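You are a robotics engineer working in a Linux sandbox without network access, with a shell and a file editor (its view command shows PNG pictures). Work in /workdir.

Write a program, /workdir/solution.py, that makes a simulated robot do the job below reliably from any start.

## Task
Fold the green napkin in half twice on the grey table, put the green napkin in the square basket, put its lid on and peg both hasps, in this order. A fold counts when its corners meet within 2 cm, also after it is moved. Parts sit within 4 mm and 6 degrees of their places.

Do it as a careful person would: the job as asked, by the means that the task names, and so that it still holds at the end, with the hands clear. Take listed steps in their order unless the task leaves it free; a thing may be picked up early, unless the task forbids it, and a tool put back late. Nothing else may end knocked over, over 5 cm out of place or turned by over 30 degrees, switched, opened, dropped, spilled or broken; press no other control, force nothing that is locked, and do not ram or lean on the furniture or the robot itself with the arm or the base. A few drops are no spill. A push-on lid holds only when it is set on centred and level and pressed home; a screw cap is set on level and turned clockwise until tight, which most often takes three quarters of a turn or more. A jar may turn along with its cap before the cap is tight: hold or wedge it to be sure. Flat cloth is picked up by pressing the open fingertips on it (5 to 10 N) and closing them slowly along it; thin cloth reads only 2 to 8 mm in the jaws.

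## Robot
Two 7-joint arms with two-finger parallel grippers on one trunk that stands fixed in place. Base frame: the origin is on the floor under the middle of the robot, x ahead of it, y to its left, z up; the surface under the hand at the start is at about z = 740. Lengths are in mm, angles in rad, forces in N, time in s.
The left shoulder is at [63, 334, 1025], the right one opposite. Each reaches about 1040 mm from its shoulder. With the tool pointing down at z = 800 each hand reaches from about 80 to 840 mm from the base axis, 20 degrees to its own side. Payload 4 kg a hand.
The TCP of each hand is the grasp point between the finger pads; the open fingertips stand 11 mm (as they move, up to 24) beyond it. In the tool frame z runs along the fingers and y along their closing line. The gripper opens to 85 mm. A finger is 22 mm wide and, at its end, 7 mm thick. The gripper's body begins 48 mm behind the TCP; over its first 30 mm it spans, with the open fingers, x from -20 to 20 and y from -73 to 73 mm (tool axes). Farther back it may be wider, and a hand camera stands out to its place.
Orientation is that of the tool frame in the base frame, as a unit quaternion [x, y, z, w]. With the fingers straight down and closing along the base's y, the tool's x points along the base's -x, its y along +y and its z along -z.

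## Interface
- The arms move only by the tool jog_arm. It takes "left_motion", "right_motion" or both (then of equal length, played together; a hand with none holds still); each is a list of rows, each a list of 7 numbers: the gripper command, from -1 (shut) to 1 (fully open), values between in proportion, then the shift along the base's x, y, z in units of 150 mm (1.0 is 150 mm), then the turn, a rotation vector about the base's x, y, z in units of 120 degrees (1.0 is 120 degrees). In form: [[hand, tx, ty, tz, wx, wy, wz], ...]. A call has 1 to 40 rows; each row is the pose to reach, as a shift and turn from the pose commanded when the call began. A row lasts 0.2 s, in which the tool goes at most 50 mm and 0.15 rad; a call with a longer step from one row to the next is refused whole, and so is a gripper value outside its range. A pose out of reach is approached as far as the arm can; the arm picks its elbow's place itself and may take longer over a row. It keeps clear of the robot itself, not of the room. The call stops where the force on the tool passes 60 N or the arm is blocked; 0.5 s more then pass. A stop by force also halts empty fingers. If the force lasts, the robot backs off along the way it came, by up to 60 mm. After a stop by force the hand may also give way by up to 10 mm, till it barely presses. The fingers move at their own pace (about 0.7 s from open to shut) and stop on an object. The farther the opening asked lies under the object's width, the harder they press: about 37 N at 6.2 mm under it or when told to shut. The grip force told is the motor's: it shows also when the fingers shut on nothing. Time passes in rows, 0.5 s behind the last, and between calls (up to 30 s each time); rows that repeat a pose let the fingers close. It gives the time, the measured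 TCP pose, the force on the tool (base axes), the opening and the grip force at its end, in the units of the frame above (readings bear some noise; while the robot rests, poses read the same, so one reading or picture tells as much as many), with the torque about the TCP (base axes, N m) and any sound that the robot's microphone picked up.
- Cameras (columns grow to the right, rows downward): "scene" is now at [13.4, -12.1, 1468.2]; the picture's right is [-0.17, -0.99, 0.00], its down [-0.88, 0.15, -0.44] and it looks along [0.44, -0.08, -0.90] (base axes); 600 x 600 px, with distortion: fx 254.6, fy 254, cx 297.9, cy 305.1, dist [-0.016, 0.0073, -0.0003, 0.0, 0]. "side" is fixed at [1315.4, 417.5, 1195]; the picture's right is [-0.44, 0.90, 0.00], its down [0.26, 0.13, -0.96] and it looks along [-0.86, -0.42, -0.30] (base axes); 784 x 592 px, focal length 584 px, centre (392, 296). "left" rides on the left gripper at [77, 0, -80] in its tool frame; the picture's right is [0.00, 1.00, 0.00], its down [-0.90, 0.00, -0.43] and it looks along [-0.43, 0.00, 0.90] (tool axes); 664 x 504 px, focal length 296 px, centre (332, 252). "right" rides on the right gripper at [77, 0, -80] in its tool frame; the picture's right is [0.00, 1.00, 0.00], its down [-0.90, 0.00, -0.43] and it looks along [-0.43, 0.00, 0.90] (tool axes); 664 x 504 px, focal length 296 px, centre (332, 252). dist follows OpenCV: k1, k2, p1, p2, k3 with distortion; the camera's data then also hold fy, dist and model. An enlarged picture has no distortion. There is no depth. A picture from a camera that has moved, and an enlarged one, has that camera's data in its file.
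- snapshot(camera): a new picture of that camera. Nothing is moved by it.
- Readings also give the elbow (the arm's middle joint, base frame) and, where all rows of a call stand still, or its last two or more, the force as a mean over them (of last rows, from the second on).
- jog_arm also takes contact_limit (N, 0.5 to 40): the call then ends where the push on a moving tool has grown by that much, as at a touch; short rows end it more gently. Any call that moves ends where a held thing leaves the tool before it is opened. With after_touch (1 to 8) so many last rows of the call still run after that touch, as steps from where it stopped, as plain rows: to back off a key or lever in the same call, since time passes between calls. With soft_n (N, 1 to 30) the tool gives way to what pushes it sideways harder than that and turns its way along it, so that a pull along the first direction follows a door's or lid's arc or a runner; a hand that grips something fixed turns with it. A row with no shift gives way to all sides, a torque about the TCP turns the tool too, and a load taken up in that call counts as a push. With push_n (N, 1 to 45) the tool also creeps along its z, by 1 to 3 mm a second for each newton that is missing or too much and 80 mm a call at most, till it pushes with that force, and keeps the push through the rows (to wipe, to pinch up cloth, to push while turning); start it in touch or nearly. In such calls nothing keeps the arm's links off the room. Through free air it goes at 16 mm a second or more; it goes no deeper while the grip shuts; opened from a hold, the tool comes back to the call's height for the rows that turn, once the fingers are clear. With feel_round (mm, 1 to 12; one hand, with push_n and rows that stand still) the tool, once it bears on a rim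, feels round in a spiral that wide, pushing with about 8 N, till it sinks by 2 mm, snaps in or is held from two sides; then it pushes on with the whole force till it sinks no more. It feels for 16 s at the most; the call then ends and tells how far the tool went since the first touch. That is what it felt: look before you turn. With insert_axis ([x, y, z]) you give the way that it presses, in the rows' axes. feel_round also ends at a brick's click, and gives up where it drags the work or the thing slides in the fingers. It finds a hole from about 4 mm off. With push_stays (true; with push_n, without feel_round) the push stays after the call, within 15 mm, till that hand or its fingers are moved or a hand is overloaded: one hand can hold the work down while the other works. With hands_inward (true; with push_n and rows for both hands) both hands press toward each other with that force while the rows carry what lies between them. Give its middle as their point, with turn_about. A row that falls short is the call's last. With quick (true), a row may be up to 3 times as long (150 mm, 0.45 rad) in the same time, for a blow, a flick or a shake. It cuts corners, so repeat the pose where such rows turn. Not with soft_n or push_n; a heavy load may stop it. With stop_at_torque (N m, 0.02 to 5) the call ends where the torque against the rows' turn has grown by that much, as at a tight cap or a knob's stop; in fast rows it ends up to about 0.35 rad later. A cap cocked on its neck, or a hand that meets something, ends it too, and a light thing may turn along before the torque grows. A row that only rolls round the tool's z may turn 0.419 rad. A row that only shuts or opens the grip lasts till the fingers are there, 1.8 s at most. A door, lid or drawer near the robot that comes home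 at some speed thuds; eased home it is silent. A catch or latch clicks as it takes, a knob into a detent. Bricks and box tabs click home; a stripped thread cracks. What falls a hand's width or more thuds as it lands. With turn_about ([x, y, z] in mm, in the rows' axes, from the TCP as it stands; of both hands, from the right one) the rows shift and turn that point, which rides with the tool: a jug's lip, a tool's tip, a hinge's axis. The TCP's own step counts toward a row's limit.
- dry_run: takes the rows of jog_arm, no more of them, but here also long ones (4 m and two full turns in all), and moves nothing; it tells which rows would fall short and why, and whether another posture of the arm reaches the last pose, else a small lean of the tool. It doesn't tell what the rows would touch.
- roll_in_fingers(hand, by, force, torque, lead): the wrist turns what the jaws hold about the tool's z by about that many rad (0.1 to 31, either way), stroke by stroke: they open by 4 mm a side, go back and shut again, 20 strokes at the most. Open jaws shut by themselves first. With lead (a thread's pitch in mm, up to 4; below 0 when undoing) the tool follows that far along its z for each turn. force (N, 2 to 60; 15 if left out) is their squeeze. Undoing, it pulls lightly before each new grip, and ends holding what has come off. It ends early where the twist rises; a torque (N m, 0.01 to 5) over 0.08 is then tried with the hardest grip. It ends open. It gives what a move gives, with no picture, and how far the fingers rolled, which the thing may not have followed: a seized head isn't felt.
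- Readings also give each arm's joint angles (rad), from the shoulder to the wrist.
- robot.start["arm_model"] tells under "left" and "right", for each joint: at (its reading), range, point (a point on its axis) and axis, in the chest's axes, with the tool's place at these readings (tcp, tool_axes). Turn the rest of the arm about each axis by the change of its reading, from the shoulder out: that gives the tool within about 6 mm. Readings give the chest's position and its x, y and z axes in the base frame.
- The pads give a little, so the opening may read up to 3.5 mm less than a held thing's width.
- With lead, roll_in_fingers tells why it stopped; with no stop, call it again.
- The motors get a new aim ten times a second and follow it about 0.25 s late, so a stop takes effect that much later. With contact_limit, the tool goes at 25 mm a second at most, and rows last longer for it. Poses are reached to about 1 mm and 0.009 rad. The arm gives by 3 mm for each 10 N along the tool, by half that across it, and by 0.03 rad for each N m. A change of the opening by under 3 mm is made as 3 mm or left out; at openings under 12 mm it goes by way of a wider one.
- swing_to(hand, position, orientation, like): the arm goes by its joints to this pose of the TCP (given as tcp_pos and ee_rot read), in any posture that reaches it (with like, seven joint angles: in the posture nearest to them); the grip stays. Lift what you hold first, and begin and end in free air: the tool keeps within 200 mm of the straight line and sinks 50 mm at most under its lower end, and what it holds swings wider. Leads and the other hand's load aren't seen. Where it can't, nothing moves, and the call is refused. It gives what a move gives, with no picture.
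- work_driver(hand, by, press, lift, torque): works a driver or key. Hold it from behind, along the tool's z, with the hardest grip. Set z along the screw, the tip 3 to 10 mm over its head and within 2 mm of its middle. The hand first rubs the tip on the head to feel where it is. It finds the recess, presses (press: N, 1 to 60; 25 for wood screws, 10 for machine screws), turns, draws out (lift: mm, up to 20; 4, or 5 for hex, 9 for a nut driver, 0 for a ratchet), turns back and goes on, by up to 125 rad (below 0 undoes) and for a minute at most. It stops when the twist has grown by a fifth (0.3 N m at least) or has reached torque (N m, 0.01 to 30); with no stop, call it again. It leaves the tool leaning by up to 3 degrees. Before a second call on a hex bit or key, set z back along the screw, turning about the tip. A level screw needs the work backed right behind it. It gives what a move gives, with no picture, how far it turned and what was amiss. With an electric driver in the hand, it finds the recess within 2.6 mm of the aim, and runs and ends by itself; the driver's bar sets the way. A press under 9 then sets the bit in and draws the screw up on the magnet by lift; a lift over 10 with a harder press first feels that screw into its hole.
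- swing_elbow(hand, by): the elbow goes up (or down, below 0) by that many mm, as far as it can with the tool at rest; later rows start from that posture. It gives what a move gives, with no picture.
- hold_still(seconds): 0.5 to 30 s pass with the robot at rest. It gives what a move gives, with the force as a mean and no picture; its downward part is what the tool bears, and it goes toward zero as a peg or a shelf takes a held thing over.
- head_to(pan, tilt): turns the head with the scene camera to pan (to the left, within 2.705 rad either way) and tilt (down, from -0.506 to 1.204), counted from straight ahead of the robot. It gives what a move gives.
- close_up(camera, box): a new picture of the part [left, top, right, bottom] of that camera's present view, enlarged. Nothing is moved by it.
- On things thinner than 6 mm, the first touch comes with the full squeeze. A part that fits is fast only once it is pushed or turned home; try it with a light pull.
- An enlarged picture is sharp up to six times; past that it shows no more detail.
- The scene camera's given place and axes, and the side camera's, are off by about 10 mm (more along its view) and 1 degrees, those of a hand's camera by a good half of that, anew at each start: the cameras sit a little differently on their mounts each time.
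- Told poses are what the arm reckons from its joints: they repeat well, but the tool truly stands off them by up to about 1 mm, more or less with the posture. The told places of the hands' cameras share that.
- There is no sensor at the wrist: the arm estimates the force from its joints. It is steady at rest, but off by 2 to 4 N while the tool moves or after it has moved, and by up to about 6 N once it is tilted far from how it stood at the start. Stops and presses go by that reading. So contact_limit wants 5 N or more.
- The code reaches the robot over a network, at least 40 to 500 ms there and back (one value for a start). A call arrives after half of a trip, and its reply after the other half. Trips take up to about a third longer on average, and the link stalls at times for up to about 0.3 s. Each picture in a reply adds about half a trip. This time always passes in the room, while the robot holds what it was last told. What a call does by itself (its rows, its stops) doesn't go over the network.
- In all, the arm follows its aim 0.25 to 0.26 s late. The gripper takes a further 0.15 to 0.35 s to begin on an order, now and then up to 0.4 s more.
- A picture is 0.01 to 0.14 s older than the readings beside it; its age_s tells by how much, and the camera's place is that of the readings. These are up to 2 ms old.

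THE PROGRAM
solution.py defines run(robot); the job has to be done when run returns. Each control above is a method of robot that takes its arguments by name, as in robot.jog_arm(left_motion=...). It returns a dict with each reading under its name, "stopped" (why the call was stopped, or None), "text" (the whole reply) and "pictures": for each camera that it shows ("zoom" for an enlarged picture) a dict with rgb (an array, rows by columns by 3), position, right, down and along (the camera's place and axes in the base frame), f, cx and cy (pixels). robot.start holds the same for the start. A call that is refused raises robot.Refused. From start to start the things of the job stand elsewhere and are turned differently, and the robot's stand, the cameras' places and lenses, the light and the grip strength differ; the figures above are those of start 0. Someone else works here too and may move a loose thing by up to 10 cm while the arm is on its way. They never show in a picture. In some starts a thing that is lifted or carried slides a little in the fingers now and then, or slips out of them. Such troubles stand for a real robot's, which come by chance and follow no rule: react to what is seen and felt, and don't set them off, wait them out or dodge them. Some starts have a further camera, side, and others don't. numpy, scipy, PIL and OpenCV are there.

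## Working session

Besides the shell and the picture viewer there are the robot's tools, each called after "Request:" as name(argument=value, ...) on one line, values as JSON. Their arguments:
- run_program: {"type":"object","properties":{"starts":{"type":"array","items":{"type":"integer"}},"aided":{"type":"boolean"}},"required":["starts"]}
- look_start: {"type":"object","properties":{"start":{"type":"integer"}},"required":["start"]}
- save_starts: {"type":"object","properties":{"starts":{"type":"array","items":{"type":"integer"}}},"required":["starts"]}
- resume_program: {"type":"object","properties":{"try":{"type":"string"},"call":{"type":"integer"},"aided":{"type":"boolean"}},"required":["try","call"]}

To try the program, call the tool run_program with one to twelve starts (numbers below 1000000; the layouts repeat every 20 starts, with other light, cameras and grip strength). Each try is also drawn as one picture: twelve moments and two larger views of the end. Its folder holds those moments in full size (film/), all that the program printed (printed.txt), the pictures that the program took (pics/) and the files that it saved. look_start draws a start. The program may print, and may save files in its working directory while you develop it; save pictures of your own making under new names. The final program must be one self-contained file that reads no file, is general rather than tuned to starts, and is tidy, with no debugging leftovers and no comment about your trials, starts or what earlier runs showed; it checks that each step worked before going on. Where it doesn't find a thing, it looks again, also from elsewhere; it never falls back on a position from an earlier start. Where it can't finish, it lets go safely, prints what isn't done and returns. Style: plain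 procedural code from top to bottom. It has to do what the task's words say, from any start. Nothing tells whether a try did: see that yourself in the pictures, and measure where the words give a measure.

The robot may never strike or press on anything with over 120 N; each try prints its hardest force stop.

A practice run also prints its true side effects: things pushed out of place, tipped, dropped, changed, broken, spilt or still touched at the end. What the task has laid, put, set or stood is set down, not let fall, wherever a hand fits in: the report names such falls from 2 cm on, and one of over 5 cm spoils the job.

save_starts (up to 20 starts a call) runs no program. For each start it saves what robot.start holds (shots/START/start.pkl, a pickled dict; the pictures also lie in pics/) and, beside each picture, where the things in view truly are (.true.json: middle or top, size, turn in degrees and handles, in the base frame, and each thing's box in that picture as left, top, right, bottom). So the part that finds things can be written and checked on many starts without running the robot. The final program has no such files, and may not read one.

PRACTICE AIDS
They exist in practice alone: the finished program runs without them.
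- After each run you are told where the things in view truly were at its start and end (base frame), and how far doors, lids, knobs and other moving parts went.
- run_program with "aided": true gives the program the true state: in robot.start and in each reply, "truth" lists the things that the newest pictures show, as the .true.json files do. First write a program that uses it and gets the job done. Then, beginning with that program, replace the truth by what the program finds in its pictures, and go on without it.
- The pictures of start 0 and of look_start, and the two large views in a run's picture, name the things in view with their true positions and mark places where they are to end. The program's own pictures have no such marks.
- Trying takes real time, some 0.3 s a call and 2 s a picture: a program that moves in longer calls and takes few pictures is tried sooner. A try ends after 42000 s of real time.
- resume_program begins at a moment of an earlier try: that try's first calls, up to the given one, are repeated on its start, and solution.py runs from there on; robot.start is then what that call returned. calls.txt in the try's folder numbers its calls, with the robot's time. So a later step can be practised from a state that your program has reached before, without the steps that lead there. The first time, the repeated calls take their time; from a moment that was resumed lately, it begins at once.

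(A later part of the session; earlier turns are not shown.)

```bash
cd /workdir; cat prog/x_lib.py; cat prog/x_11.py; cat prog/v_b.py; cat prog/dbg.py
```

```text
def setup(robot):
    note(robot.start)
    V.update(limit=1e9)
    scene.update(lid=(np.array([456.3, 430.0]), 0.0), basket=(np.array([572.0, -273.3]), np.radians(83.5)), near=301.0, lane=94.0)
    for h in HANDS: grip[h] = round(gap(h))
    camera['left'].update(error=np.array([0.681, -6.711, -1.525, 0.004, -0.004, -0.008]))
    camera['right'].update(error=np.array([-5.098, 6.901, -3.025, 0.001, -0.001, 0.002]))
def C3():
    T = [t for t in now.get('truth', []) if t['name'] == 'green napkin']
    if T:
        V['cs'] = np.array(T[0]['own_corners'], float); V['c'] = V['cs'].mean(0)
        if 'order' not in V: V['order'] = list(np.argsort(V['cs'][:, 2] + 1e-3 * V['cs'][:, 0]))
    return V['c']
ZOOMS = []
def zoom(robot, cam, tag, mm=55, shift=(0, 0, 0)):
    try: pic = note(robot.snapshot(camera=cam))['pictures'][cam]
    except Exception as e: log('nocam', cam); return
    if cam in HANDS: pic = corrected(pic, camera[cam]['error'])
    c = C3() + shift; u, v = project(pic, c); r = mm * pic['f'] / ((c - pic['position']) @ pic['along'])
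    try: z = note(robot.close_up(camera=cam, box=[float(u - r), float(v - r), float(u + r), float(v + r)]))['pictures']['zoom']
    except Exception as e: log('nozoom', cam, e); return
    im = z['rgb']; m = min(im.shape[:2]); o = (im.shape[1] - m) // 2; im = np.ascontiguousarray(cv2.resize(im[:m, o:o + m], (400, 400), interpolation=cv2.INTER_AREA))
    cv2.putText(im, '%s %s t%.0f' % (tag, cam, now['t']), (4, 16), 0, 0.55, (255, 0, 0), 2); ZOOMS.append(im)
    ims = ZOOMS + [0 * im] * (-len(ZOOMS) % 4)
    cv2.imwrite('zooms.jpg', np.vstack([np.hstack(ims[i:i + 4]) for i in range(0, len(ims), 4)])[..., ::-1])
    log('Z', tag, cam, meet(), 'tip', J(tip_of('left')), 'w%.1f/%.1f' % (gap('left'), gap('right')))
def gather(robot, hand, pinned, inward, wide, share=1.0, level=TABLE_Z):
    """inner finger's pad at pinned; the outer one comes in from wide; share 1: inner finger stands still"""
    hold = one_hand(hand, pinned, nearest(heading(inward) - np.pi / 2, bearing(hand, pinned), np.pi))
    def at_opening(width):
        return poses_of(hold, level - shortening(width), middle=pinned - (wide / 2 - share * (wide - width) / 2) * inward)[hand][:2]
    first, rot = at_opening(wide)
    move(robot, **{hand: [(first + z * UP, rot, wide) for z in (80, 40, 6)]})
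    widths = np.r_[[wide] * 4, np.linspace(wide, 8, int(wide / 4.4)), 4, 0, 0, 0]
    play(robot, {hand: [(at_opening(max(w, 4))[0] - first + where(hand), rot, order) for w, order in zip(widths, np.r_[widths[1:], 0])]}, cloth=True, push_n=9)
    if gap(hand) > 9: note(robot.hold_still(seconds=1))
    rep('GATHER', [hand]); hold['middle'] = tip_of(hand)[:2]
    return hold
def spin(robot, hand, centre, turn, shift=(0, 0), width=85):
    yaw = bearing(hand, centre) - turn / 2
    hold = one_hand(hand, np.array(centre, float), yaw)
    carry(robot, [poses_of(hold, TABLE_Z + 12 + z - shortening(width), width=width) for z in (90, 30, 3)])
    p, r = where(hand), facing(hand); n = int(max(abs(turn) / 0.12, length(np.array(shift, float)) / 20)) + 1
    rows = [(p, r, width)] * 4 + [(p + s * at(shift, 0), Rotation.from_euler('z', s * turn) * r, width) for s in np.linspace(0, 1, n + 1)[1:]]
    play(robot, {hand: rows + rows[-1:]}, cloth=True, push_n=6)
    rep('SPUN', [hand])
    stroke(robot, hold, [(20 * UP, width), (45 * UP, width), (90 * UP, width)])
def top(robot, hand, tag, centre, half=130, z=750):
    pic = photo(robot, hand); C3()
    im = np.ascontiguousarray(cv2.resize(top_view(pic, np.array(centre, float), half, z, 0.5)[::-1, ::-1], (400, 400), interpolation=cv2.INTER_AREA))
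    cv2.putText(im, '%s t%.0f' % (tag, now['t']), (4, 16), 0, 0.55, (255, 0, 0), 2); ZOOMS.append(im)
    ims = ZOOMS + [0 * im] * (-len(ZOOMS) % 4)
    cv2.imwrite('zooms.jpg', np.vstack([np.hstack(ims[i:i + 4]) for i in range(0, len(ims), 4)])[..., ::-1])
    log('TOP', tag, meet())
    return pic
PATH = ((44, 180, 812), (44, 130, 820), (44, 80, 820), (44, 20, 810), (32, -35, 795), (-8, -62, 775), (-62, -72, 753))
def scoop2(robot, tip, inward, deep=45, wide=57):
    pinned = tip + deep * inward
    hold = one_hand("right", pinned, heading(inward) - np.pi / 2)
    def at_opening(width):
        return poses_of(hold, TABLE_Z - shortening(width), middle=pinned - width / 2 * inward)["right"][:2]
    first, rot = at_opening(wide)
    move(robot, right=[(first + z * UP, rot, wide) for z in (80, 40, 4)])
    widths = np.r_[[wide] * 4, np.linspace(wide, 8, int(wide / 4.3)), 4, 0, 0, 0]
    rows = [(at_opening(max(width, 4))[0] - first + where("right"), rot, order) for width, order in zip(widths, np.r_[widths[1:], 0])]
    play(robot, {"right": rows}, cloth=True, push_n=8)
    if gap("right") > 9: note(robot.hold_still(seconds=1))
    rep('SCOOP')
    hold["middle"] = tip_of("right")[:2]
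    return hold
def haul2(robot, hold, path, tail, zooms=()):
    trail = 110; steps = [poses_of(hold, 765)]
    for i, (u, v, z) in enumerate(path):
        way = heading(in_basket(u, v) - tail)
        tail = in_basket(u, v) - trail * unit(way)
        steps.append(poses_of(hold, z, middle=in_basket(u, v), line=way + np.pi / 2))
        if i in zooms:
            carry(robot, steps, speed=150); steps = []; zoom(robot, 'side', 'h%d' % i, 150, (0, 60, 0))
    if steps: carry(robot, steps, speed=150)
    rep('HAULED')
    stroke(robot, hold, [(at(unit(way) * w / 2, 0), w) for w in (14, 20, 20, 20)] + [(at(unit(way) * 10, z), 20) for z in (25, 50, 80, 120)])
def lie_now():
    mid = np.array([t for t in now['truth'] if t['name'] == 'green napkin'][0]['centre'], float)[:2]
    return mid, unit(heading(mid - V['c'][:2]))
def held():
    grip['right'] = 0
    return one_hand('right', tip_of('right')[:2], yaw_of('right'))
def release(robot, hold, way):
    stroke(robot, hold, [(at(unit(way) * w / 2, 0), w) for w in (14, 20, 20, 20)] + [(at(unit(way) * 10, z), 20) for z in (25, 50, 80, 120)])
def finish(robot):
    look_down(robot, 'right', scene['basket'][0], 1075)
    top(robot, 'right', 'end', scene['basket'][0])
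def scoop3(robot, left, right, deep=40, wide=52):
    along = unit(heading(left - right)); inward = np.array([along[1], -along[0]])
    hold = two_hands(left - 17 * along + (deep - wide / 2) * inward, right + 17 * along + (deep - wide / 2) * inward)
    carry(robot, [poses_of(hold, TABLE_Z + z - shortening(wide), width=wide) for z in (80, 40, 4)])
    widths = np.r_[[wide] * 4, np.linspace(wide, 8, 12), 4, 0, 0, 0]
    stroke(robot, hold, [(at((wide - max(w, 4)) / 2 * inward, shortening(wide) - shortening(max(w, 4))), order) for w, order in zip(widths, np.r_[widths[1:], 0])], push_n=8)
    if max(gap('left'), gap('right')) > 9: note(robot.hold_still(seconds=1))
    rep('SCOOP')
    hold['middle'] = (tip_of('left') + tip_of('right'))[:2] / 2
    return hold
def scoop4(robot, edge, inward, deep, wide, drop, push=8):
    """drop: how much lower the outer fingertip runs than the inner one"""
    pinned = edge + deep * inward; yaw = heading(inward) - np.pi / 2
    def at_opening(width):
        rot = tool(yaw, -min(drop / (width + 7), 0.2) * inward)
        side = rot.apply([0, 1, 0]); side *= np.sign(side[:2] @ inward)
        return at(pinned, TABLE_Z + drop) - width / 2 * side - (TIP - shortening(width)) * rot.apply(UP), rot
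    first, rot = at_opening(wide)
    move(robot, right=[(first + z * UP, rot, wide) for z in (80, 40, 3)])
    widths = np.r_[[wide] * 4, np.linspace(wide, 8, int(wide / 4.3)), 4, 0, 0, 0]
    rows = [(at_opening(max(width, 4))[0] - first + where("right"), at_opening(max(width, 4))[1], order) for width, order in zip(widths, np.r_[widths[1:], 0])]
    play(robot, {"right": rows}, cloth=True, push_n=push)
    if gap("right") > 9: note(robot.hold_still(seconds=1))
    rep('SCOOP', ['right'])
    return one_hand('right', tip_of('right')[:2], yaw)
def jaws(robot, tag):
    z = note(robot.close_up(camera='right', box=[272, 250, 392, 370]))['pictures']['zoom']['rgb']
    m = min(z.shape[:2]); o = (z.shape[1] - m) // 2; im = np.ascontiguousarray(cv2.resize(z[:m, o:o + m], (400, 400), interpolation=cv2.INTER_AREA))
    cv2.putText(im, tag, (4, 16), 0, 0.55, (255, 0, 0), 2); ZOOMS.append(im)
def midhaul(robot, hold, path=((260, 770), (215, 810), (170, 845), (120, 855), (70, 850), (30, 835), (-10, 810), (-40, 780), (-58, 753))):
    line = heading(in_basket(1, 0) - in_basket(0, 0))
    def go(path): carry(robot, [poses_of(hold, z, middle=in_basket(0, v), line=line) for v, z in path], speed=150)
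    jaws(robot, 'shut'); zoom(robot, 'side', 'shut', 70, (-90, -150, 0))
    carry(robot, [poses_of(hold, 765)]); go(path[:4])
    jaws(robot, 'wall'); zoom(robot, 'side', 'wall', 150, (-90, -90, 30))
    go(path[4:])
    zoom(robot, 'side', 'down', 150, (-90, -90, 30))
    release(robot, hold, line - np.pi / 2); finish(robot)
def slide(robot, hand, centre, goal, turn, force=6):
    yaw = (bearing(hand, centre) + bearing(hand, goal) - turn) / 2
    hold = one_hand(hand, np.array(centre, float), yaw)
    carry(robot, [poses_of(hold, TABLE_Z + 8 + z - shortening(85), width=85) for z in (90, 30, 3)])
    n = int(max(abs(turn) / 0.08, length(goal - centre) / 15)) + 1
    ps = [poses_of(hold, TABLE_Z + 11 - shortening(85), middle=centre + s * (goal - centre), line=yaw + s * turn)[hand] for s in np.r_[[0] * 4, np.linspace(0, 1, n + 1)[1:], 1]]
    play(robot, {hand: [(p - ps[0][0] + where(hand), r, 85) for p, r, _ in ps]}, cloth=True, push_n=force)
    rep('SLID', [hand])
    stroke(robot, hold, [(20 * UP, 85), (45 * UP, 85), (90 * UP, 85)])
def corner_scoop(robot, rim, ahead):
    outline = corners_of(rim, ahead)
    inward = unit(heading(outline[0] - outline[2]))
    return scoop2(robot, outline[2] + ((rim - outline[2]) @ inward).min() * inward, inward)
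def straight(robot, hold, out, prof=((195, 812), (140, 820), (80, 820), (20, 812), (-35, 797), (-65, 777), (-88, 753)), zooms=(2, 4)):
    c = scene['basket'][0]; steps = [poses_of(hold, 765)]
    for i, (s, z) in enumerate(prof):
        steps.append(poses_of(hold, z, middle=c + s * out, line=heading(out) - np.pi / 2))
        if i in zooms:
            carry(robot, steps, speed=150); steps = []; zoom(robot, 'side', 'h%d' % i, 150, (-50, -80, 20))
    carry(robot, steps, speed=150); rep('HAULED', ['right']); zoom(robot, 'side', 'down', 150, (-50, -80, 20))
    release(robot, hold, heading(-out)); finish(robot)
def trial(robot, slant, start=345, **kw):
    out = unit(nearest(scene['basket'][1], 0, np.pi / 2) + np.pi / 2 - slant)
    rim, views = survey(robot, 85); o = corners_of(rim); zoom(robot, 'side', 'start', 70)
    V['order'] = list(np.argsort(V['cs'][:, 2] + 1e-3 * V['cs'][:, 0]))
    goal = scene['basket'][0] + start * out
    step_aside(robot, 'right')
    slide(robot, 'left', o.mean(0), goal, heading(out) - heading(o[0] - o[2]))
    pic = look_down(robot, 'left', goal, 1000, bearing('left', goal))
    rim = patches(cloth_in(pic, goal, 200, TABLE_Z + 3), goal)[0]; ahead = heading(out) - np.pi / 4
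    o = corners_of(rim, ahead); log('SLID to', J(o.mean(0) - goal), '%.2f' % (lie_of(o) - ahead), meet(lie_of(o)))
    move(robot, left=[pose("left", at((540, scene["lane"] + 300), 1000), tool(0, (0, 0.5)))])
    hold = corner_scoop(robot, rim, ahead); zoom(robot, 'side', 'shut', 150, (-50, -80, 20)); log('SHUT', meet(ahead))
    straight(robot, hold, out, **kw); log('END', meet(ahead))
def to_gate(robot, hold, u, slant=0.0):
    trail = 110
    first, last = unit(hold["line"] - np.pi / 2), -unit(heading(in_basket(0, 1) - in_basket(0, 0)) - slant)
    start, gate = hold["middle"] - trail * first, in_basket(u, 118) - (117 + trail) * last
    knots = np.array([start, start + first * length(gate - start) / 4, gate - last * length(gate - start) / 4, gate])
    steps = [poses_of(hold, 765)]
    for s in np.linspace(0, 1, 21)[1:]:
        tail = np.array([(1 - s) ** 3, 3 * s * (1 - s) ** 2, 3 * s * s * (1 - s), s ** 3]) @ knots
        way = heading(np.array([(1 - s) ** 2, 2 * s * (1 - s), s * s]) @ np.diff(knots, axis=0))
        steps.append(poses_of(hold, 765 + 10 * s ** 4, middle=tail + trail * unit(way), line=way + np.pi / 2))
    carry(robot, steps, speed=150)
    return tail
def cross(robot, hold, tail, path, zooms=(), lie=0):
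    steps = []
    for i, (u, v, z, lean) in enumerate(path):
        way = heading(in_basket(u, v) - tail)
        tail = in_basket(u, v) - 110 * unit(way)
        steps.append(poses_of(hold, z, -lean * unit(way), middle=in_basket(u, v), line=way + np.pi / 2))
        if i in zooms or i == len(path) - 1:
            carry(robot, steps, speed=150); steps = []; zoom(robot, 'side', 'h%d' % i, 150, (0, -80, 20)); log('  rel', meet(way + 0.75 * np.pi))
    rep('HAULED', ['right'])
    release(robot, hold, way); finish(robot); log('END', meet(way + 0.75 * np.pi))
    return way
def begin_haul(robot):
    setup(robot)
    rim, views = survey(robot, 85); C3(); log('START', meet())
    move(robot, left=[pose("left", at((540, scene["lane"] + 300), 1000), tool(0, (0, 0.5)))])
    return corner_scoop(robot, rim, 0)
def run(robot):
    hold = begin_haul(robot)
    tail = to_gate(robot, hold, 0); zoom(robot, 'side', 'gate', 150, (0, -80, 20))
    way = cross(robot, hold, tail, ((0, 190, 812, 0), (0, 140, 822, 0), (0, 80, 822, 0), (0, 20, 815, 0), (0, -35, 805, 0), (0, -70, 790, 0.15), (0, -86, 768, 0.3)), (2, 4))
    spin(robot, 'right', scene['basket'][0], -0.8)
    finish(robot); log('END2', meet(way + 0.5 * np.pi))

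STARTS = [4, 24, 64, 9, 49, 11, 10, 17, 0, 15, 8, 12]
def variant(k):
    i = STARTS.index(k) if k in STARTS else 0
    return dict(limit=560, run=290, lean0=0.0, lean1=0.45, tilt=0.25, over=(-0.1, -0.05)[i % 2], yoff=(8, 12)[i // 2 % 2], push=9, sweep=(14, 23, 32, 41, 50),
                force=k in (64, 8), drop={4: (0, 0, 0), 24: (60, -40, 1.4), 9: (120, 0, -1.2), 49: (-30, 30, 0.6), 10: (50, 60, -0.5), 0: (0, 0, 1.9)}.get(k))


import time, pickle
LOG = open('log.txt', 'w'); T0 = time.time(); NPIC = [0]; TAG = ['']; V = {}
def log(*a): print('%4.0f' % now['t'], *a, file=LOG, flush=True)
def J(a, n=0): return str((np.round(np.array(a, float), n) if n else np.round(np.array(a, float)).astype(int)).tolist()).replace(' ', '')
def truth(name):
    T = [t for t in now.get('truth', []) if t['name'] in ('green ' + name, 'plaited ' + name, 'basket ' + name)]
    return 'T ' + ' '.join(J(t['own_corners']) + ' top%d' % (t['top_z'] - 740) if name == 'napkin' else J(t['centre']) + ' %d/%d' % (nearest(t['yaw'] + 90, 0, 180), t['tilt']) for t in T)
def meet(lie=0):
    T = [t for t in now.get('truth', []) if t['name'] == 'green napkin']
    if not T: return ''
    c = np.array(T[0]['own_corners'], float); d = length(c[:, None] - c).max(); d2 = length(c[:, None, :2] - c[:, :2]).max()
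    if 'order' in V: c = c[V['order']]
    return 'MEET %.0f/%.0f D%s CBA ' % (d, d2, J(c[0])) + ' '.join(J([*(axes_of(lie) @ (p - c[0])[:2]), p[2] - c[0][2]]) for p in c[1:])
def set_order(corners):
    T = [t for t in now.get('truth', []) if t['name'] == 'green napkin']
    if T: V['order'] = [int(length(np.array(T[0]['own_corners'])[:, :2] - corners[i]).argmin()) for i in (3, 0, 1, 2)]
def rep(tag, hands=HANDS):
    log(tag, 'wall=%.0f' % (time.time() - T0), ' | '.join('%s %s F%s w%.1f g%.0f q7 %.1f' % (h[0], J(where(h), 1), J(now[h + '_contact_force']), gap(h), now[h + '_grasp_force'], now[h + '_joint angles'][6]) for h in hands))
def keep(pic, hand):
    NPIC[0] += 1; name = 'p%02d_%s_%s' % (NPIC[0], hand, TAG[0] or __import__('sys')._getframe(2).f_code.co_name); TAG[0] = ''
    cv2.imwrite(name + '.jpg', pic['rgb'][..., ::-1], [1, 95])
    pickle.dump((dict(corrected({k: v for k, v in pic.items() if k != 'rgb'}, camera[hand]['error']), white=camera[hand]['white']), dict(now), dict(scene)), open(name + '.pkl', 'wb'))
def see(robot, tag, hand='right'):
    if 'truth' not in robot.start: return
    TAG[0] = tag; photo(robot, hand); log('##', tag, 'p%d' % NPIC[0], '%.1f/%.1f' % (gap('left'), gap('right')), truth('peg' if 'hole' in tag else 'napkin'))
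def short(state, stopped, options):
    for h in state:
        e = length(where(h) - state[h][0]), (facing(h) * state[h][1].inv()).magnitude()
        if not stopped and (e[0] > 9 or e[1] > 0.05) and 'push_n' not in options: log('SHORT', h, np.round(e, 2), J(state[h][0]), now[h + '_joint angles'], __import__('sys')._getframe(2).f_code.co_name)
LAYOUTS = {0: [413, -354, 1079, 376, 18, 1059, 13, -12, 1468], 1: [478, -259, 996, 441, 132, 1071, 14, -8, 1472], 2: [470, -561, 1019, 376, 0, 1042, 3, -18, 1466], 3: [498, -382, 1021, 535, 97, 1003, 27, -9, 1486], 4: [519, -430, 1044, 454, 75, 1024, 10, -3, 1469], 5: [508, -530, 1034, 376, 10, 992, 28, -19, 1490], 6: [480, -518, 1078, 374, 41, 1059, 18, -14, 1477], 7: [492, -569, 1017, 376, -10, 1035, 20, -22, 1481], 8: [461, -473, 1084, 375, 21, 1009, 18, -15, 1477], 9: [420, -345, 1087, 541, 48, 1092, 22, -10, 1481], 10: [500, -373, 1010, 455, 67, 1073, 9, -16, 1470], 11: [472, -270, 1027, 520, 159, 1024, 10, -10, 1470], 12: [496, -223, 1001, 525, 142, 1033, 24, -6, 1482], 13: [472, -344, 1054, 375, 28, 1035, 15, -9, 1474], 14: [469, -370, 1079, 376, 27, 1017, 9, -13, 1470], 15: [434, -327, 1078, 376, 18, 1005, 16, -11, 1475], 16: [490, -236, 993, 502, 209, 1035, 10, -1, 1468], 17: [462, -286, 1014, 436, 146, 1094, 6, -4, 1466], 18: [486, -243, 1025, 436, 145, 1094, 15, -3, 1474], 19: [407, -477, 1099, 543, -27, 1060, 26, -7, 1486], 20: [474, -410, 1015, 458, 44, 1000, 13, -16, 1473], 24: [464, -284, 1082, 457, 56, 1012, 26, -5, 1485], 26: [483, -404, 1053, 375, -28, 1098, 9, -12, 1470], 28: [463, -423, 1014, 454, 76, 1031, 11, -14, 1471], 29: [466, -281, 1046, 450, 97, 1098, 20, -11, 1478], 30: [481, -356, 1016, 536, 86, 1002, 20, -16, 1478], 32: [526, -263, 992, 437, 143, 1077, 18, -3, 1476], 33: [432, -329, 1053, 374, 42, 1045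, 21, -11, 1480], 44: [532, -348, 991, 452, 84, 1062, 22, -6, 1480], 46: [416, -352, 1078, 457, 49, 1002, 12, -16, 1473], 49: [430, -332, 1078, 454, 72, 1047, 18, -8, 1477], 53: [467, -277, 1016, 374, 41, 1016, 35, -10, 1498], 64: [517, -355, 1005, 528, 128, 1005, 26, -6, 1485], 66: [469, -428, 993, 376, 5, 1012, 16, -17, 1476], 69: [472, -413, 1056, 531, 116, 993, 25, -7, 1483], 84: [437, -324, 1082, 539, 74, 1090, 21, -5, 1479], 86: [451, -435, 1067, 542, 40, 1096, 20, -17, 1480], 89: [465, -281, 1070, 374, 35, 1033, 25, -9, 1484]}
def begin(robot):
    v = np.array(list(robot.start['right_tcp_pos']) + list(robot.start['left_tcp_pos']) + list(robot.start['pictures']['scene']['position']))
    k = min(LAYOUTS, key=lambda k: np.abs(v - LAYOUTS[k]).sum())
    V.update(variant(k)); log('layout', k, V)
def drop_peg(robot, spare):
    dx, dy, yaw = V.pop('drop'); rot = tool(yaw, 0.9 * unit(yaw + np.pi * (abs(yaw) < 1)))
    move(robot, right=[(at(where('right'), 900),), pose('right', at(spare + (dx, dy), 880), rot), pose('right', at(spare + (dx, dy), 800), rot), (None, None, 45), (None,), pose('right', at(spare + (dx, dy), 900), rot)])
    log('DROPPED')
```

```bash
cd /workdir; cat prog/b_see.py prog/c_things.py
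```

```text
# ---------------------------------------------------------------- finding the basket, the lid and the pegs

def is_tan(red, blue):
    return (red > 0.98) & (red < 1.8) & (blue > 0.48) & (blue < 0.85) & (red - blue > 0.2)


def is_brown(red, blue):
    return (red > 1.3) & (red < 1.85) & (red + blue > 2.1)


def plaited_in(pic, guess, top):
    """Fits a plaited square at the level top. Gives its (middle, way to a hasp), its side and the share of its edge seen."""
    red, blue = tints(pic, guess, 320, top)
    tan = cv2.GaussianBlur(is_tan(red, blue).astype(np.float32), (0, 0), 2.5)
    best = -np.inf
    for yaw in np.radians(np.arange(0, 90, 3)):
        inner, edge, outer = (paint((131, 131), [rectangle(65, yaw, side / 3, side / 3)]).astype(np.float32) for side in (190, BASKET, 275))
        scores = cv2.matchTemplate(tan[2::3, 2::3], 2 * edge - inner - outer, cv2.TM_CCORR)
        if scores.max() > best:
            best, fit = scores.max(), [*(3 * np.array(np.unravel_index(scores.argmax(), scores.shape)) + 197), yaw, BASKET]

    def misses(fit):
        along = np.r_[-110:-25:4, 26:111:4]
        points = np.concatenate([fit[:2] + np.c_[np.full(len(along), fit[3] / 2), along] @ axes_of(fit[2] + k * np.pi / 2) for k in range(4)])
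        return map_coordinates(tan, points.T, order=1) - 0.5

    fit = least_squares(misses, fit, loss="cauchy", f_scale=0.15, x_scale=[1, 1, 0.01, 1]).x
    brown = is_brown(red, blue)
    hasps = [(paint(brown.shape, [rectangle(fit[:2], yaw, 2 * HASP + 34, 34)]) & brown).sum() for yaw in (fit[2], fit[2] + np.pi / 2)]
    yaw = nearest(fit[2] + np.argmax(hasps) * np.pi / 2, 0, np.pi)
    return (guess + fit[:2] - 320, yaw), fit[3], np.mean(np.abs(misses(fit)) < 0.25)


def is_red(red, blue):
    return (red > 1.8) & (blue > 0.72)


def middle_of(patch):
    moments = cv2.moments(patch.astype(np.float32))
    return np.array([moments["m10"], moments["m01"]]) / moments["m00"]


def knob_in(pic, guess, z):
    """The middle of the round brown patch that has plaiting all round it, or None."""
    red, blue = tints(pic, guess, 160, z, 0.5)
    for patch in patches(opened(is_brown(red, blue), 8), guess, 0.5):
        if 250 < area(patch) < 1300:
            ring = 2 * (middle_of(patch) + 34 * unit(np.arange(0, 2 * np.pi, 0.2)).T - guess + 160)
            if map_coordinates(is_tan(red, blue).astype(float), ring.T, order=0).mean() > 0.85:
                return middle_of(patch)
    return None


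def pegs_in(pic, centre, half, z):
    """For each red peg, the middle of its head at the level z and the way from there to the end of its shank."""
    red, blue = tints(pic, centre, half, z, 0.5)
    pegs = []
    for patch in patches(opened(is_red(red, blue), 4), centre, 0.5):
        if 250 < area(patch) < 1300:
            points = middle_of(patch) + np.mgrid[-20:20:0.7, -20:20:0.7].reshape(2, -1).T
            depths = np.array([inside(patch, point) for point in points])
            head = points[depths > depths.max() - 1].mean(0)
            reach = length(patch - head)
            pegs.append((head, patch[reach > reach.max() - 2].mean(0) - head))
    return pegs


# ---------------------------------------------------------------- finding the napkin

def cloth_in(pic, centre, half, z):
    """The green checks and the yellow stripes between them in a top view, with the gaps that glare leaves closed."""
    red, blue = tints(pic, centre, half, z)
    green = opened((red < 0.68) & (blue < 0.93), 1)
    yellow = blue < np.where(red > 1.1, 0.5, 0.68)
    return cv2.morphologyEx(opened(green | yellow & cv2.dilate(green, disc(26)), 2), cv2.MORPH_CLOSE, disc(7))


def edge_line(rim, a, b):
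    """A point and the direction of the outline's straight edge that runs from near a to near b."""
    along, across = axes_of(heading(b - a))
    near = rim[((rim - a) @ along > 25) & ((rim - b) @ along < -25) & (np.abs((rim - a) @ across) < 25)]
    if len(near) < 20:
        return a, along
    vx, vy, x, y = cv2.fitLine(near.astype(np.float32), cv2.DIST_HUBER, 1, 0.01, 0.01).ravel()
    return np.array([x, y]), np.array([vx, vy])


def crossing(a, b):
    return a[0] + a[1] * np.linalg.lstsq(np.c_[a[1], -b[1]], b[0] - a[0], rcond=None)[0][0]


def corners_of(rim, ahead=0.0):
    """The corners of a four-sided outline, in the order of CORNERS for one who looks along ahead."""
    centre, size, angle = cv2.minAreaRect(rim.astype(np.float32))
    yaw = nearest(np.radians(angle), ahead, np.pi / 2)
    box = rectangle(np.array(centre), yaw, *(size if abs(np.cos(yaw - np.radians(angle))) > 0.5 else size[::-1]))
    edges = [edge_line(rim, box[i - 1], box[i]) for i in range(4)]
    return np.array([crossing(edges[i], edges[(i + 1) % 4]) for i in range(4)])


def lie_of(corners):
    """The way from the near edge to the far one."""
    ahead, left = CORNERS.T @ corners
    return heading(ahead + (left[1], -left[0]))


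def on_pattern(pic, guess, yaw, spot, pattern, z):
    """Finds a spot of the napkin, counted from its middle along yaw and across, by the checks beside it.

    The checks repeat, so the guess must be right within half of their period. Gives the place and their contrast.
    """
    count = 48
    wave = np.exp(2j * np.pi * (np.arange(count) - (count - 1) / 2) / count)
    inset = 34 * spot / (NAPKIN / 2)
    for _ in range(2):
        red = tints(pic, guess - inset @ axes_of(yaw), CHECK * (count - 1) / count / 2, z, CHECK / count, yaw)[0]
        stripes = -np.array([red.mean(1) @ wave, red.mean(0) @ wave]) / count
        green = np.angle(stripes) * CHECK / (2 * np.pi) - inset
        guess = guess + nearest(green + pattern + spot, 0, CHECK) @ axes_of(yaw)
    return guess, np.abs(stripes).min()


# ---------------------------------------------------------------- looking round, and making room

def find_plaited(robot, hand, top):
    """The middle of the outermost plaited thing on this hand's side of the table."""
    for x, y in ((540, 260), (440, 420), (660, 380), (560, 80)):
        centre = np.array([x, SIDE[hand] * y])
        tan = opened(is_tan(*tints(look_down(robot, hand, centre, 1090), centre, 420, top, 2)), 2)
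        found = [middle_of(cv2.convexHull(patch.astype(np.float32))) for patch in patches(tan, centre, 2) if 0.4 < area(patch) / BASKET ** 2 < 2]
        if found:
            return max(found, key=lambda middle: SIDE[hand] * middle[1])
    raise Failed("the lid or the basket is not in sight")


def calibrate(robot):
    """Finds the lid and the basket, and from several views of them how the hand cameras sit on their mounts."""
    for _ in range(3):
        scene.update(lid=(find_plaited(robot, "left", LID_Z), 0), basket=(find_plaited(robot, "right", RIM_Z), 0))
        targets = {"left": (scene["lid"][0], LID_Z), "right": (scene["basket"][0], TABLE_Z + 5)}
        pics = {hand: [] for hand in HANDS}
        for x, y, z, yaw in ((-70, 0, 1030, 0), (0, 70, 960, -1.2), (30, 0, 900, 0), (0, -70, 960, 1.3)):
            move(robot, **{h: [pose(h, at(targets[h][0] + (x, SIDE[h] * y), z), tool(SIDE[h] * yaw))] for h in HANDS})
            for hand in HANDS:
                pics[hand].append(corrected(photo(robot, hand), np.zeros(6)))
        errors = {hand: mount_error(pics[hand], *targets[hand]) for hand in HANDS}
        if all(error is not None for error in errors.values()):
            for hand in HANDS:
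                camera[hand]["error"] = errors[hand]
            return
    raise Failed("the hand cameras' views do not agree")


def locate(robot, hand, name, top, looks=5):
    """Finds the basket or the lid anew from above. Gives the picture if it lies level with its top at that height."""
    guess, yaw = scene[name]
    for look in range(looks):
        pic = look_down(robot, hand, guess, 1075, nearest(yaw, 0, np.pi / 2))
        thing, side, seen = plaited_in(pic, guess, top)
        log('LOCATE', name, top, J(thing[0], 1), '%.1f side %.1f seen %.2f' % (np.degrees(thing[1]), side, seen), truth(name))  #D
        if seen > 0.3:
            guess, yaw = scene[name] = thing
        else:
            guess = scene[name][0] + 130 * unit(2.1 * look)
        if seen > 0.75 and abs(side - BASKET - 2) < 5 and length(guess - pic["position"][:2]) < 50:
            return pic
    return None


def locate_basket(robot):
    pic = locate(robot, "right", "basket", RIM_Z)
    if pic is None:
        raise Failed("the basket is not in sight")
    return pic


def holes():
    centre, yaw = scene["lid"]
    return [centre + side * HASP * unit(yaw) for side in (-1, 1)]


def loose_pegs(robot, count):
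    """Looks round the basket till it has seen so many pegs that are not in a hasp."""
    found = []
    for shift in ((-200, 0), (-200, 200), (-200, -180), (0, 250), (0, 0), (200, 100), (200, -150), (0, -250), (0, 500)):
        centre = scene["basket"][0] + shift
        for head, _ in pegs_in(look_down(robot, "right", centre, 1040), centre, 280, TABLE_Z + 34):
            if all(length(head - other) > 32 for other in found + holes()):
                found.append(head)
        if len(found) >= count:
            log('PEGS', J(found), truth('peg'))  #D
            return found
    raise Failed("a peg is not in sight")


def carry_lid(robot, hand, xy, yaw, top):
    """Takes the lid by its knob and sets it down at xy and yaw with its top at that height. Tells if it came to rest there."""
    centre, turn = scene["lid"][0], nearest(yaw - scene["lid"][1], 0, np.pi)
    facing_first = (bearing(hand, centre) + bearing(hand, xy) - turn) / 2
    knob = knob_in(look_down(robot, hand, centre, 940, facing_first), centre, LID_Z + 22)
    log('KNOB', None if knob is None else J(knob - centre, 1))  #D
    if knob is None or length(knob - centre) > 25:
        scene["lid"] = (centre if knob is None else knob, scene["lid"][1])
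        return False
    knob = centre if length(knob - centre) < 4 else knob
    move(robot, **{hand: [(at(knob, 870), tool(facing_first), 50)]})
    move(robot, contact_limit=6, **{hand: [(at(knob, LID_Z + 14),)]})
    move(robot, **{hand: [(where(hand) + 8 * UP,), (None, None, 0)]})
    taken = where(hand)[2]
    rep('knob', [hand])  #D
    down = False
    if 20 < gap(hand) < 30:
        level = TIP + 5 + top
        high = max(taken, level) + 25
        move(robot, **{hand: [(at(knob, high),), (at(xy, high), tool(facing_first + turn))]})
        down = gap(hand) > 20 and set_down(robot, hand, xy, level)
        if top > LID_Z and gap(hand) > 20 and not down:
            move(robot, **{hand: [(at(where(hand), high),), (at(knob, high), tool(facing_first)), (at(knob, taken + 12),)]})
            set_down(robot, hand, knob, taken)
        scene["lid"] = (where(hand)[:2], scene["lid"][1] + yaw_of(hand) - facing_first)
    move(robot, **{hand: [(None, None, 55), (at(where(hand), 900),)]})
    return down


def set_down(robot, hand, xy, level):
    """Lowers what the hand holds till it bears, and feels it home if that is above the level. Tells if it got there."""
    move(robot, contact_limit=6, **{hand: [(at(xy, level - 8),)]})
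    rep('touch %.1f' % (where(hand)[2] - level), [hand])  #D
    for _ in range(2):
        if where(hand)[2] < level + 2.2 or where(hand)[2] > level + 28 or level < RIM_Z:
            break
        play(robot, {hand: [(where(hand), facing(hand), 0)] * 3}, push_n=9, feel_round=4, insert_axis=[0, 0, -1])
        play(robot, {hand: [(where(hand) + 3 * UP, facing(hand), 0)]})
        move(robot, contact_limit=6, **{hand: [(at(where(hand), level - 8),)]})
        rep('felt %.1f' % (where(hand)[2] - level), [hand])  #D
    return where(hand)[2] < level + 2.2


def shift_lid(robot, hand, xy, yaw, will_do):
    """Moves the lid on the table toward xy and yaw, till its place will do."""
    for _ in range(5):
        if locate(robot, hand, "lid", LID_Z, 3) and will_do(scene["lid"]):
            return
        carry_lid(robot, hand, xy, yaw, LID_Z)
    raise Failed("the lid could not be moved")


def clear_lane(robot):
    """Sets a lane for the napkin beside the basket and the pegs, and moves the lid out of it."""
    locate_basket(robot)
    pegs = np.array(loose_pegs(robot, 2))
    scene["near"] = min(scene.get("near", np.inf), pegs[:, 0].min() - 25)
    scene["lane"] = lane = max(np.vstack(outlines(scene["basket"]))[:, 1].max(), pegs[:, 1].max() + 30) + 215
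    shift_lid(robot, "left", np.array([max(scene["lid"][0][0], 420), lane + 215 + BASKET / 2]), 0,
              lambda lid: np.vstack(outlines(lid))[:, 1].min() > lane + 205)
```

```bash
cd /workdir; cat prog/d_cloth.py
```

```text
# ---------------------------------------------------------------- handling cloth

def two_hands(left, right):
    """A hold: the middle of two fingertip places, their span and their line from right to left. The cameras face outward."""
    return dict(hands=HANDS, middle=(left + right) / 2, span=length(left - right), line=nearest(heading(left - right), np.pi / 2, 2 * np.pi), turned=["right"])


def one_hand(hand, spot, yaw):
    return dict(hands=(hand,), middle=spot, span=0, line=yaw, turned=[])


def poses_of(hold, z, lean=(0, 0), width=None, **changes):
    """Each hand's pose in a hold, with its fingertips at the height z."""
    hold = {**hold, **changes}
    poses = {}
    for hand in hold["hands"]:
        out = SIDE[hand] * unit(hold["line"]) * (hold["span"] > 0)
        rot = tool(hold["line"] + np.pi * (hand in hold["turned"]), lean + 0.03 * out)
        poses[hand] = pose(hand, at(hold["middle"] + hold["span"] / 2 * out, z), rot) + (width,)
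    return poses


def carry(robot, steps, **options):
    return move(robot, cloth=True, **{hand: [poses[hand] for poses in steps] for hand in steps[0]}, **options)


def bring(robot, hold, z, middle, line, top, lean=(0, 0)):
    """Lifts the held cloth from z to top while it turns and goes to its new place."""
    carry(robot, [poses_of(hold, z + (top - z) * rise, s * np.array(lean), middle=hold["middle"] + s * (middle - hold["middle"]),
                           line=hold["line"] + s * (line - hold["line"])) for s, rise in ((0.25, 0.4), (0.5, 0.75), (0.75, 1), (1, 1))])
    hold.update(middle=middle, line=line)


def stroke(robot, hold, rows, **options):
    """Both hands alike: rows of a shift from where they stand and an opening."""
    return play(robot, {h: [(where(h) + shift, facing(h), width) for shift, width in rows] for h in hold["hands"]}, cloth=True, **options)


def shortening(width):
    """How much the fingertips draw back at this opening."""
    return 57.15 - np.sqrt(57.15 ** 2 - (width / 2 - 5) ** 2)


def holds_cloth(hold):
    return min(map(gap, hold["hands"])) > 1.3


def let_go(robot, hold):
    """Lowers whatever is held to the table, opens and rises."""
    move(robot, cloth=True, **{h: [pose(h, at(tip_of(h), TABLE_Z + 22), tool(yaw_of(h))), (None, None, 50), (None,), pose(h, at(tip_of(h), 860), tool(yaw_of(h)))]
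                               for h in hold["hands"]})


def pinch(robot, hold, width, level=TABLE_Z):
    """Presses the open fingertips on the cloth, gathers a ridge between them and takes hold of it."""
    steps = [poses_of(hold, z, width=width) for z in (level + 90, level + 4 - shortening(width))]
    if carry(robot, steps) or any(length(where(hand) - goal[0]) > 25 for hand, goal in steps[1].items()):
        stroke(robot, hold, [(40 * UP, width), (80 * UP, width)])
        return False
    stroke(robot, hold, [(0 * UP, w) for w in np.r_[[width] * 4, np.linspace(width, 14, int((width - 14) / 6) + 1)]], push_n=9)
    stroke(robot, hold, [(8 * UP, 17)])
    stroke(robot, hold, [(0 * UP, 0)])
    if max(map(gap, hold["hands"])) > 9:
        note(robot.hold_still(seconds=1))
    rep('PINCH')  #D
    if not holds_cloth(hold):
        let_go(robot, hold)
        return False
    return True


def set_free(robot, hand):
    """Opens a little and draws the fingers back along themselves, so that the cloth stays as it lies."""
    back = -45 * facing(hand).apply(UP)
    move(robot, speed=120, **{hand: [(None, None, 22), (None,), (where(hand) + back,), pose(hand, tip_of(hand) + back + 50 * UP, tool(yaw_of(hand)))]})


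# ---------------------------------------------------------------- spreading the napkin

def survey(robot, aside=0.0):
    """The napkin's outline as both hands see it from above the lane, and their pictures."""
    for shift in [(0, aside)] * 3 + [(150, 0), (0, -200), (0, 200), (-120, 0)]:
        centre = np.array([480, scene["lane"]]) + shift
        for hand in HANDS:
            stand_ready(robot, hand)
        move(robot, **{h: [pose(h, at(centre + (0, SIDE[h] * 130), 1026), tool(SIDE[h] * np.pi / 2)) + (50,)] for h in HANDS})
        views = {hand: photo(robot, hand) for hand in HANDS}
        cloth, other = np.zeros((2, 661, 661), bool)
        for hand, half in (("left", np.s_[:, 330:]), ("right", np.s_[:, :330])):
            red, blue = tints(views[hand], centre, 330, LID_Z)
            other[half] = (opened(is_tan(red, blue), 14) | opened(is_red(red, blue), 6))[half]
            cloth[half] = cloth_in(views[hand], centre, 330, TABLE_Z + 1)[half]
        if any(np.abs(patch[:, 1] - scene["lane"]).min() < 185 and patch[:, 0].max() > scene["near"] for patch in patches(other, centre)):
            log('INTRUDER')  #D
            clear_lane(robot)
            continue
        rims = patches(cloth, centre)
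        if rims and area(rims[0]) > 0.1 * NAPKIN ** 2:
            return rims[0], views
    raise Failed("the napkin is not in sight")


def sides_of(rim, liking):
    """Pairs of the outline's tips with the way out across them, the likeliest edge of the napkin first."""
    tips = cv2.approxPolyDP(cv2.convexHull(rim.astype(np.float32)), 8, True)[:, 0]
    sides = []
    for i, j in zip(*np.triu_indices(len(tips), 1)):
        a, b = sorted((tips[i], tips[j]), key=lambda tip: -tip[1])
        way = unit(heading(a - b) + np.pi / 2)
        way *= np.sign(way @ (a - rim.mean(0)))
        bulge = ((rim - a) @ way).max()
        dent = -min(0, *(inside(rim, point) for point in np.linspace(a, b, 12)))
        crooked = [np.mean([abs(inside(rim, tip - s * way)) for s in (25, 50, 75, 100, 125)]) for tip in (a, b)]
        score = min(length(a - b), NAPKIN - 14) - 1.2 * bulge - 0.6 * dent - 1.5 * np.minimum(crooked, 25).sum() + dice.normal(0, 6)
        score = a @ unit(0.95) + b @ unit(-0.95) if liking is None else score + liking(way)
        if 150 < length(a - b) < NAPKIN + 31:
            sides.append((score, a, b, way, max(crooked) + bulge < 14))
    return [side[1:] for side in sorted(sides, key=lambda side: -side[0])]


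def pinch_spots(rim, line, footprint):
    """For each hand the places that it reaches with both fingers on the cloth and clear of the basket and the lid."""
    origin, axes = rim.mean(0), axes_of(line)
    cloth = cv2.fillPoly(np.zeros((601, 601), np.uint8), [np.round((rim - origin) @ axes.T + 300)[:, ::-1].astype(np.int32)], 1)
    blocked = paint(cloth.shape, [(polygon - origin) @ axes.T + 300 for polygon in outlines(scene["lid"]) + outlines(scene["basket"])])
    fits = cv2.erode(cloth, np.ones(footprint, np.uint8)) > cv2.dilate(blocked, np.ones((75, 135), np.uint8))
    spots = origin + (np.argwhere(fits) - 300) @ axes
    return {h: spots[(spots[:, 0] > scene["near"] + 32) & (np.abs(length(spots - SHOULDER[h][:2]) - 488) < 224)] for h in HANDS}


def edge_hold(rim, liking):
    """A hold on the two ends of an edge, and whether that edge will face ahead (1) or back (-1)."""
    for a, b, way, clean in sides_of(rim, liking):
        spots = pinch_spots(rim, heading(a - b), (27, 75) if clean else (17, 65))
        if not all(map(len, spots.values())):
            continue
        for tips in sorted([(a, b), (b, a)], key=lambda tips: (tips[1] - tips[0]) @ (0.6 * np.sign(way[1]), 1)):
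            found = np.array([spots[hand][length(spots[hand] - tip).argmin()] for hand, tip in zip(HANDS, tips)])
            hold = two_hands(*found)
            inward = {h for h, spot in zip(HANDS, found) if np.pi / 2 + SIDE[h] * (hold["line"] - np.pi / 2 - bearing(h, spot)) > 2.7}
            hold["turned"] = inward ^ {"right"}
            if length(found - tips).max() < 105 and hold["span"] > (190 if inward else 130) and np.sin(hold["line"]) > -0.35:
                return hold, np.sign(way @ unit(hold["line"] - np.pi / 2))
    return None


def tip_hold(rim, way, footprint=(17, 65)):
    """A hold for one hand on the cloth's farthest part along way, and whether that faces ahead or back."""
    spots = pinch_spots(rim, np.pi / 2, footprint)
    for hand in HANDS[::1 if rim.mean(0)[1] + 100 * way[1] > 0 else -1]:
        if len(spots[hand]):
            hold = one_hand(hand, spots[hand][np.argmax(spots[hand] @ way)], np.pi / 2)
            return dict(hold, turned=["right"]), np.sign(way[0])
    return None


def away_from_fold(rim):
    """The way in from the outline's longest side, which in a doubled napkin is likely its fold."""
    tips = cv2.approxPolyDP(cv2.convexHull(rim.astype(np.float32)), 15, True)[:, 0]
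    i = length(tips - np.roll(tips, 1, 0)).argmax()
    way = unit(heading(tips[i] - tips[i - 1]) + np.pi / 2)
    return way * np.sign(way @ (rim.mean(0) - tips[i]))


def draw_out(robot, hold, ahead, z):
    """Hangs the held napkin up, pulls its edge taut and draws it out flat along the lane.

    Drawn ahead by two hands, it first hangs down before the table, whose edge strips curled corners open.
    """
    lane, near = scene["lane"], scene["near"]
    start, end = (325, 725) if ahead > 0 else (max(near + 495, 780), max(near + 95, 355))
    path = [(start + ahead * 45, 1055), (start + ahead * 125, 1010)]
    if ahead > 0 and hold["span"]:
        start, end = np.clip(near - 70, 150, 235), max(near + 280, 635)
        path = [(start, 970), (start + 65, 915), (start + 165, 835), (start + 265, 780)]
    hold["span"] *= 0.98
    carry(robot, [poses_of(hold, z)])
    bring(robot, hold, z, np.array([start, lane]), np.pi / 2, 1090)
    if hold["span"]:
        carry(robot, [poses_of(hold, 1090, span=345)], contact_limit=5)
        hold["span"] = length(tip_of("left") - tip_of("right")) - 5
    path += [(end, 770), (end, 760), (end - ahead * 18, 744)]
    carry(robot, [poses_of(hold, z, middle=np.array([x, lane])) for x, z in path], speed=200)
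    rep('laid')  #D
    rows = [(0, 0)] * 4 + [(w / 2, w) for w in V['sweep']] + [(x, V['sweep'][-1]) for x in (40, 55, 70)]
    stroke(robot, hold, [(np.array([ahead * x, 0, -shortening(max(w, 10))]), w) for x, w in rows], push_n=V['push'])
    rep('swept')  #D
    stroke(robot, hold, [(25 * UP, 50), (60 * UP, 50)])


def spread(robot, hold, ahead):
    log('HOLD', hold['hands'], J(hold['middle']), 'span %.0f line %.2f' % (hold['span'], hold['line']), hold['turned'], ahead)  #D
    for idle in set(HANDS) - set(hold["hands"]):
        step_aside(robot, idle)
    if not pinch(robot, hold, 50):
        return False
    draw_out(robot, hold, ahead, 800)
    return True


def press(robot, hold, width, slant, thickness):
    """Brings the fingertips down on the cloth at a slant and presses, which sets a fold or takes a curl out."""
    path = ((45, 1), (15, 1), (2, 0))
    if not carry(robot, [poses_of(hold, TABLE_Z + thickness + z - shortening(max(width, 4)), width=width, middle=hold["middle"] - s * slant) for z, s in path]):
        stroke(robot, hold, [(0 * UP, width)] * 4, push_n=9)
    rep('PRESS', hold['hands'])  #D
    stroke(robot, hold, [(20 * UP, width), (45 * UP, width)])


def four_sided(rim):
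    """The corners of the outline if it is about the square of the whole napkin, else None."""
    corners = corners_of(rim)
    sides = length(corners - np.roll(corners, 1, 0)) - NAPKIN
    stray = max(abs(inside(rim, point)) for i in range(4) for point in np.linspace(corners[i - 1], corners[i], 21)[3:-3])
    log('SHAPE area %.2f' % (area(rim) / NAPKIN ** 2), J(sides), 'stray %.0f' % stray, truth('napkin'))  #D
    return corners if np.abs(sides).max() < 24 and stray < 10 else None


def read_pattern(views, corners):
    """By the checks: where the napkin's corners and the middles of its edges belong, and how its pattern lies."""
    spots = np.r_[CORNERS, (CORNERS + np.roll(CORNERS, -1, 0)) / 2]
    guesses = np.r_[corners, (corners + np.roll(corners, -1, 0)) / 2]
    readings = []
    for pattern in CORNERS * CHECK_SHIFT:
        places = np.array([on_pattern(views["left" if spot[1] > 0 else "right"], guess, lie_of(corners), spot * NAPKIN / 2, pattern, TABLE_Z + 2)[0]
                           for guess, spot in zip(guesses, spots)])
        readings.append((np.abs(places - guesses).sum(), places[:4], places[4:], pattern))
    return min(readings, key=lambda reading: reading[0])[1:]


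def toward(way, bonus):
    return lambda out: bonus * (out @ way > 0.8)


def flatten(robot, liking):
    """Spreads the napkin till it lies flat with its corners out. Gives its corners, its edges' middles and its pattern."""
    shares, turned, curled = [], False, False
    for _ in range(30):
        if now['t'] > V['limit']: raise Failed('time')  #D
        rim, views = survey(robot)
        outline = four_sided(rim)
        if outline is not None:
            corners, middles, pattern = read_pattern(views, outline)
            missing = np.array([-inside(rim, point) for point in np.r_[corners, middles]])
            sides = length(corners - np.roll(corners, 1, 0))
            skew = length(corners[0] - corners[2]) - length(corners[1] - corners[3])
            log('FLAT missing', J(missing), 'sides', J(sides), 'skew %.0f' % skew, J(corners), J(pattern))  #D
            if np.abs(missing[4:]).max() < 8 and missing[:4].max() > 9:
                far, side = CORNERS[missing[:4].argmax()]
                liking, curled = toward((0, side) if far > 0 else (1, 0), 200), True
            elif np.abs(missing).max() < 9:
                if curled:
                    inward = (corners.mean(0) - corners) * 0.05
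                    press(robot, two_hands(corners[3] + inward[3], corners[2] + inward[2]), 0, np.zeros(2), 2)
                    curled = False
                    continue
                if skew < -3 and not turned:
                    liking, turned = toward((0, 1 if scene["lane"] < 0 else -1), 200), True
                elif sides.min() > NAPKIN - 15 and np.abs(corners[:, 1] - scene["lane"]).max() < 212:
                    return corners, middles, pattern
        shares.append(area(rim) / NAPKIN ** 2)
        plan = None
        if len(shares) >= 3 and max(shares[-3:]) < 0.58 and min(shares[-2:]) > 0.37:
            plan, shares = tip_hold(rim, away_from_fold(rim), (71, 111)), []
        plan = plan or edge_hold(rim, liking) or tip_hold(rim, unit(dice.uniform(-np.pi, np.pi)))
        if plan and spread(robot, *plan):
            liking = toward((plan[1], 0), -70)
        elif plan and (liking or len(shares) > 1):
            liking = toward(plan[1] * unit(plan[0]["line"] - np.pi / 2), -100)
    raise Failed("the napkin would not lie flat")
```

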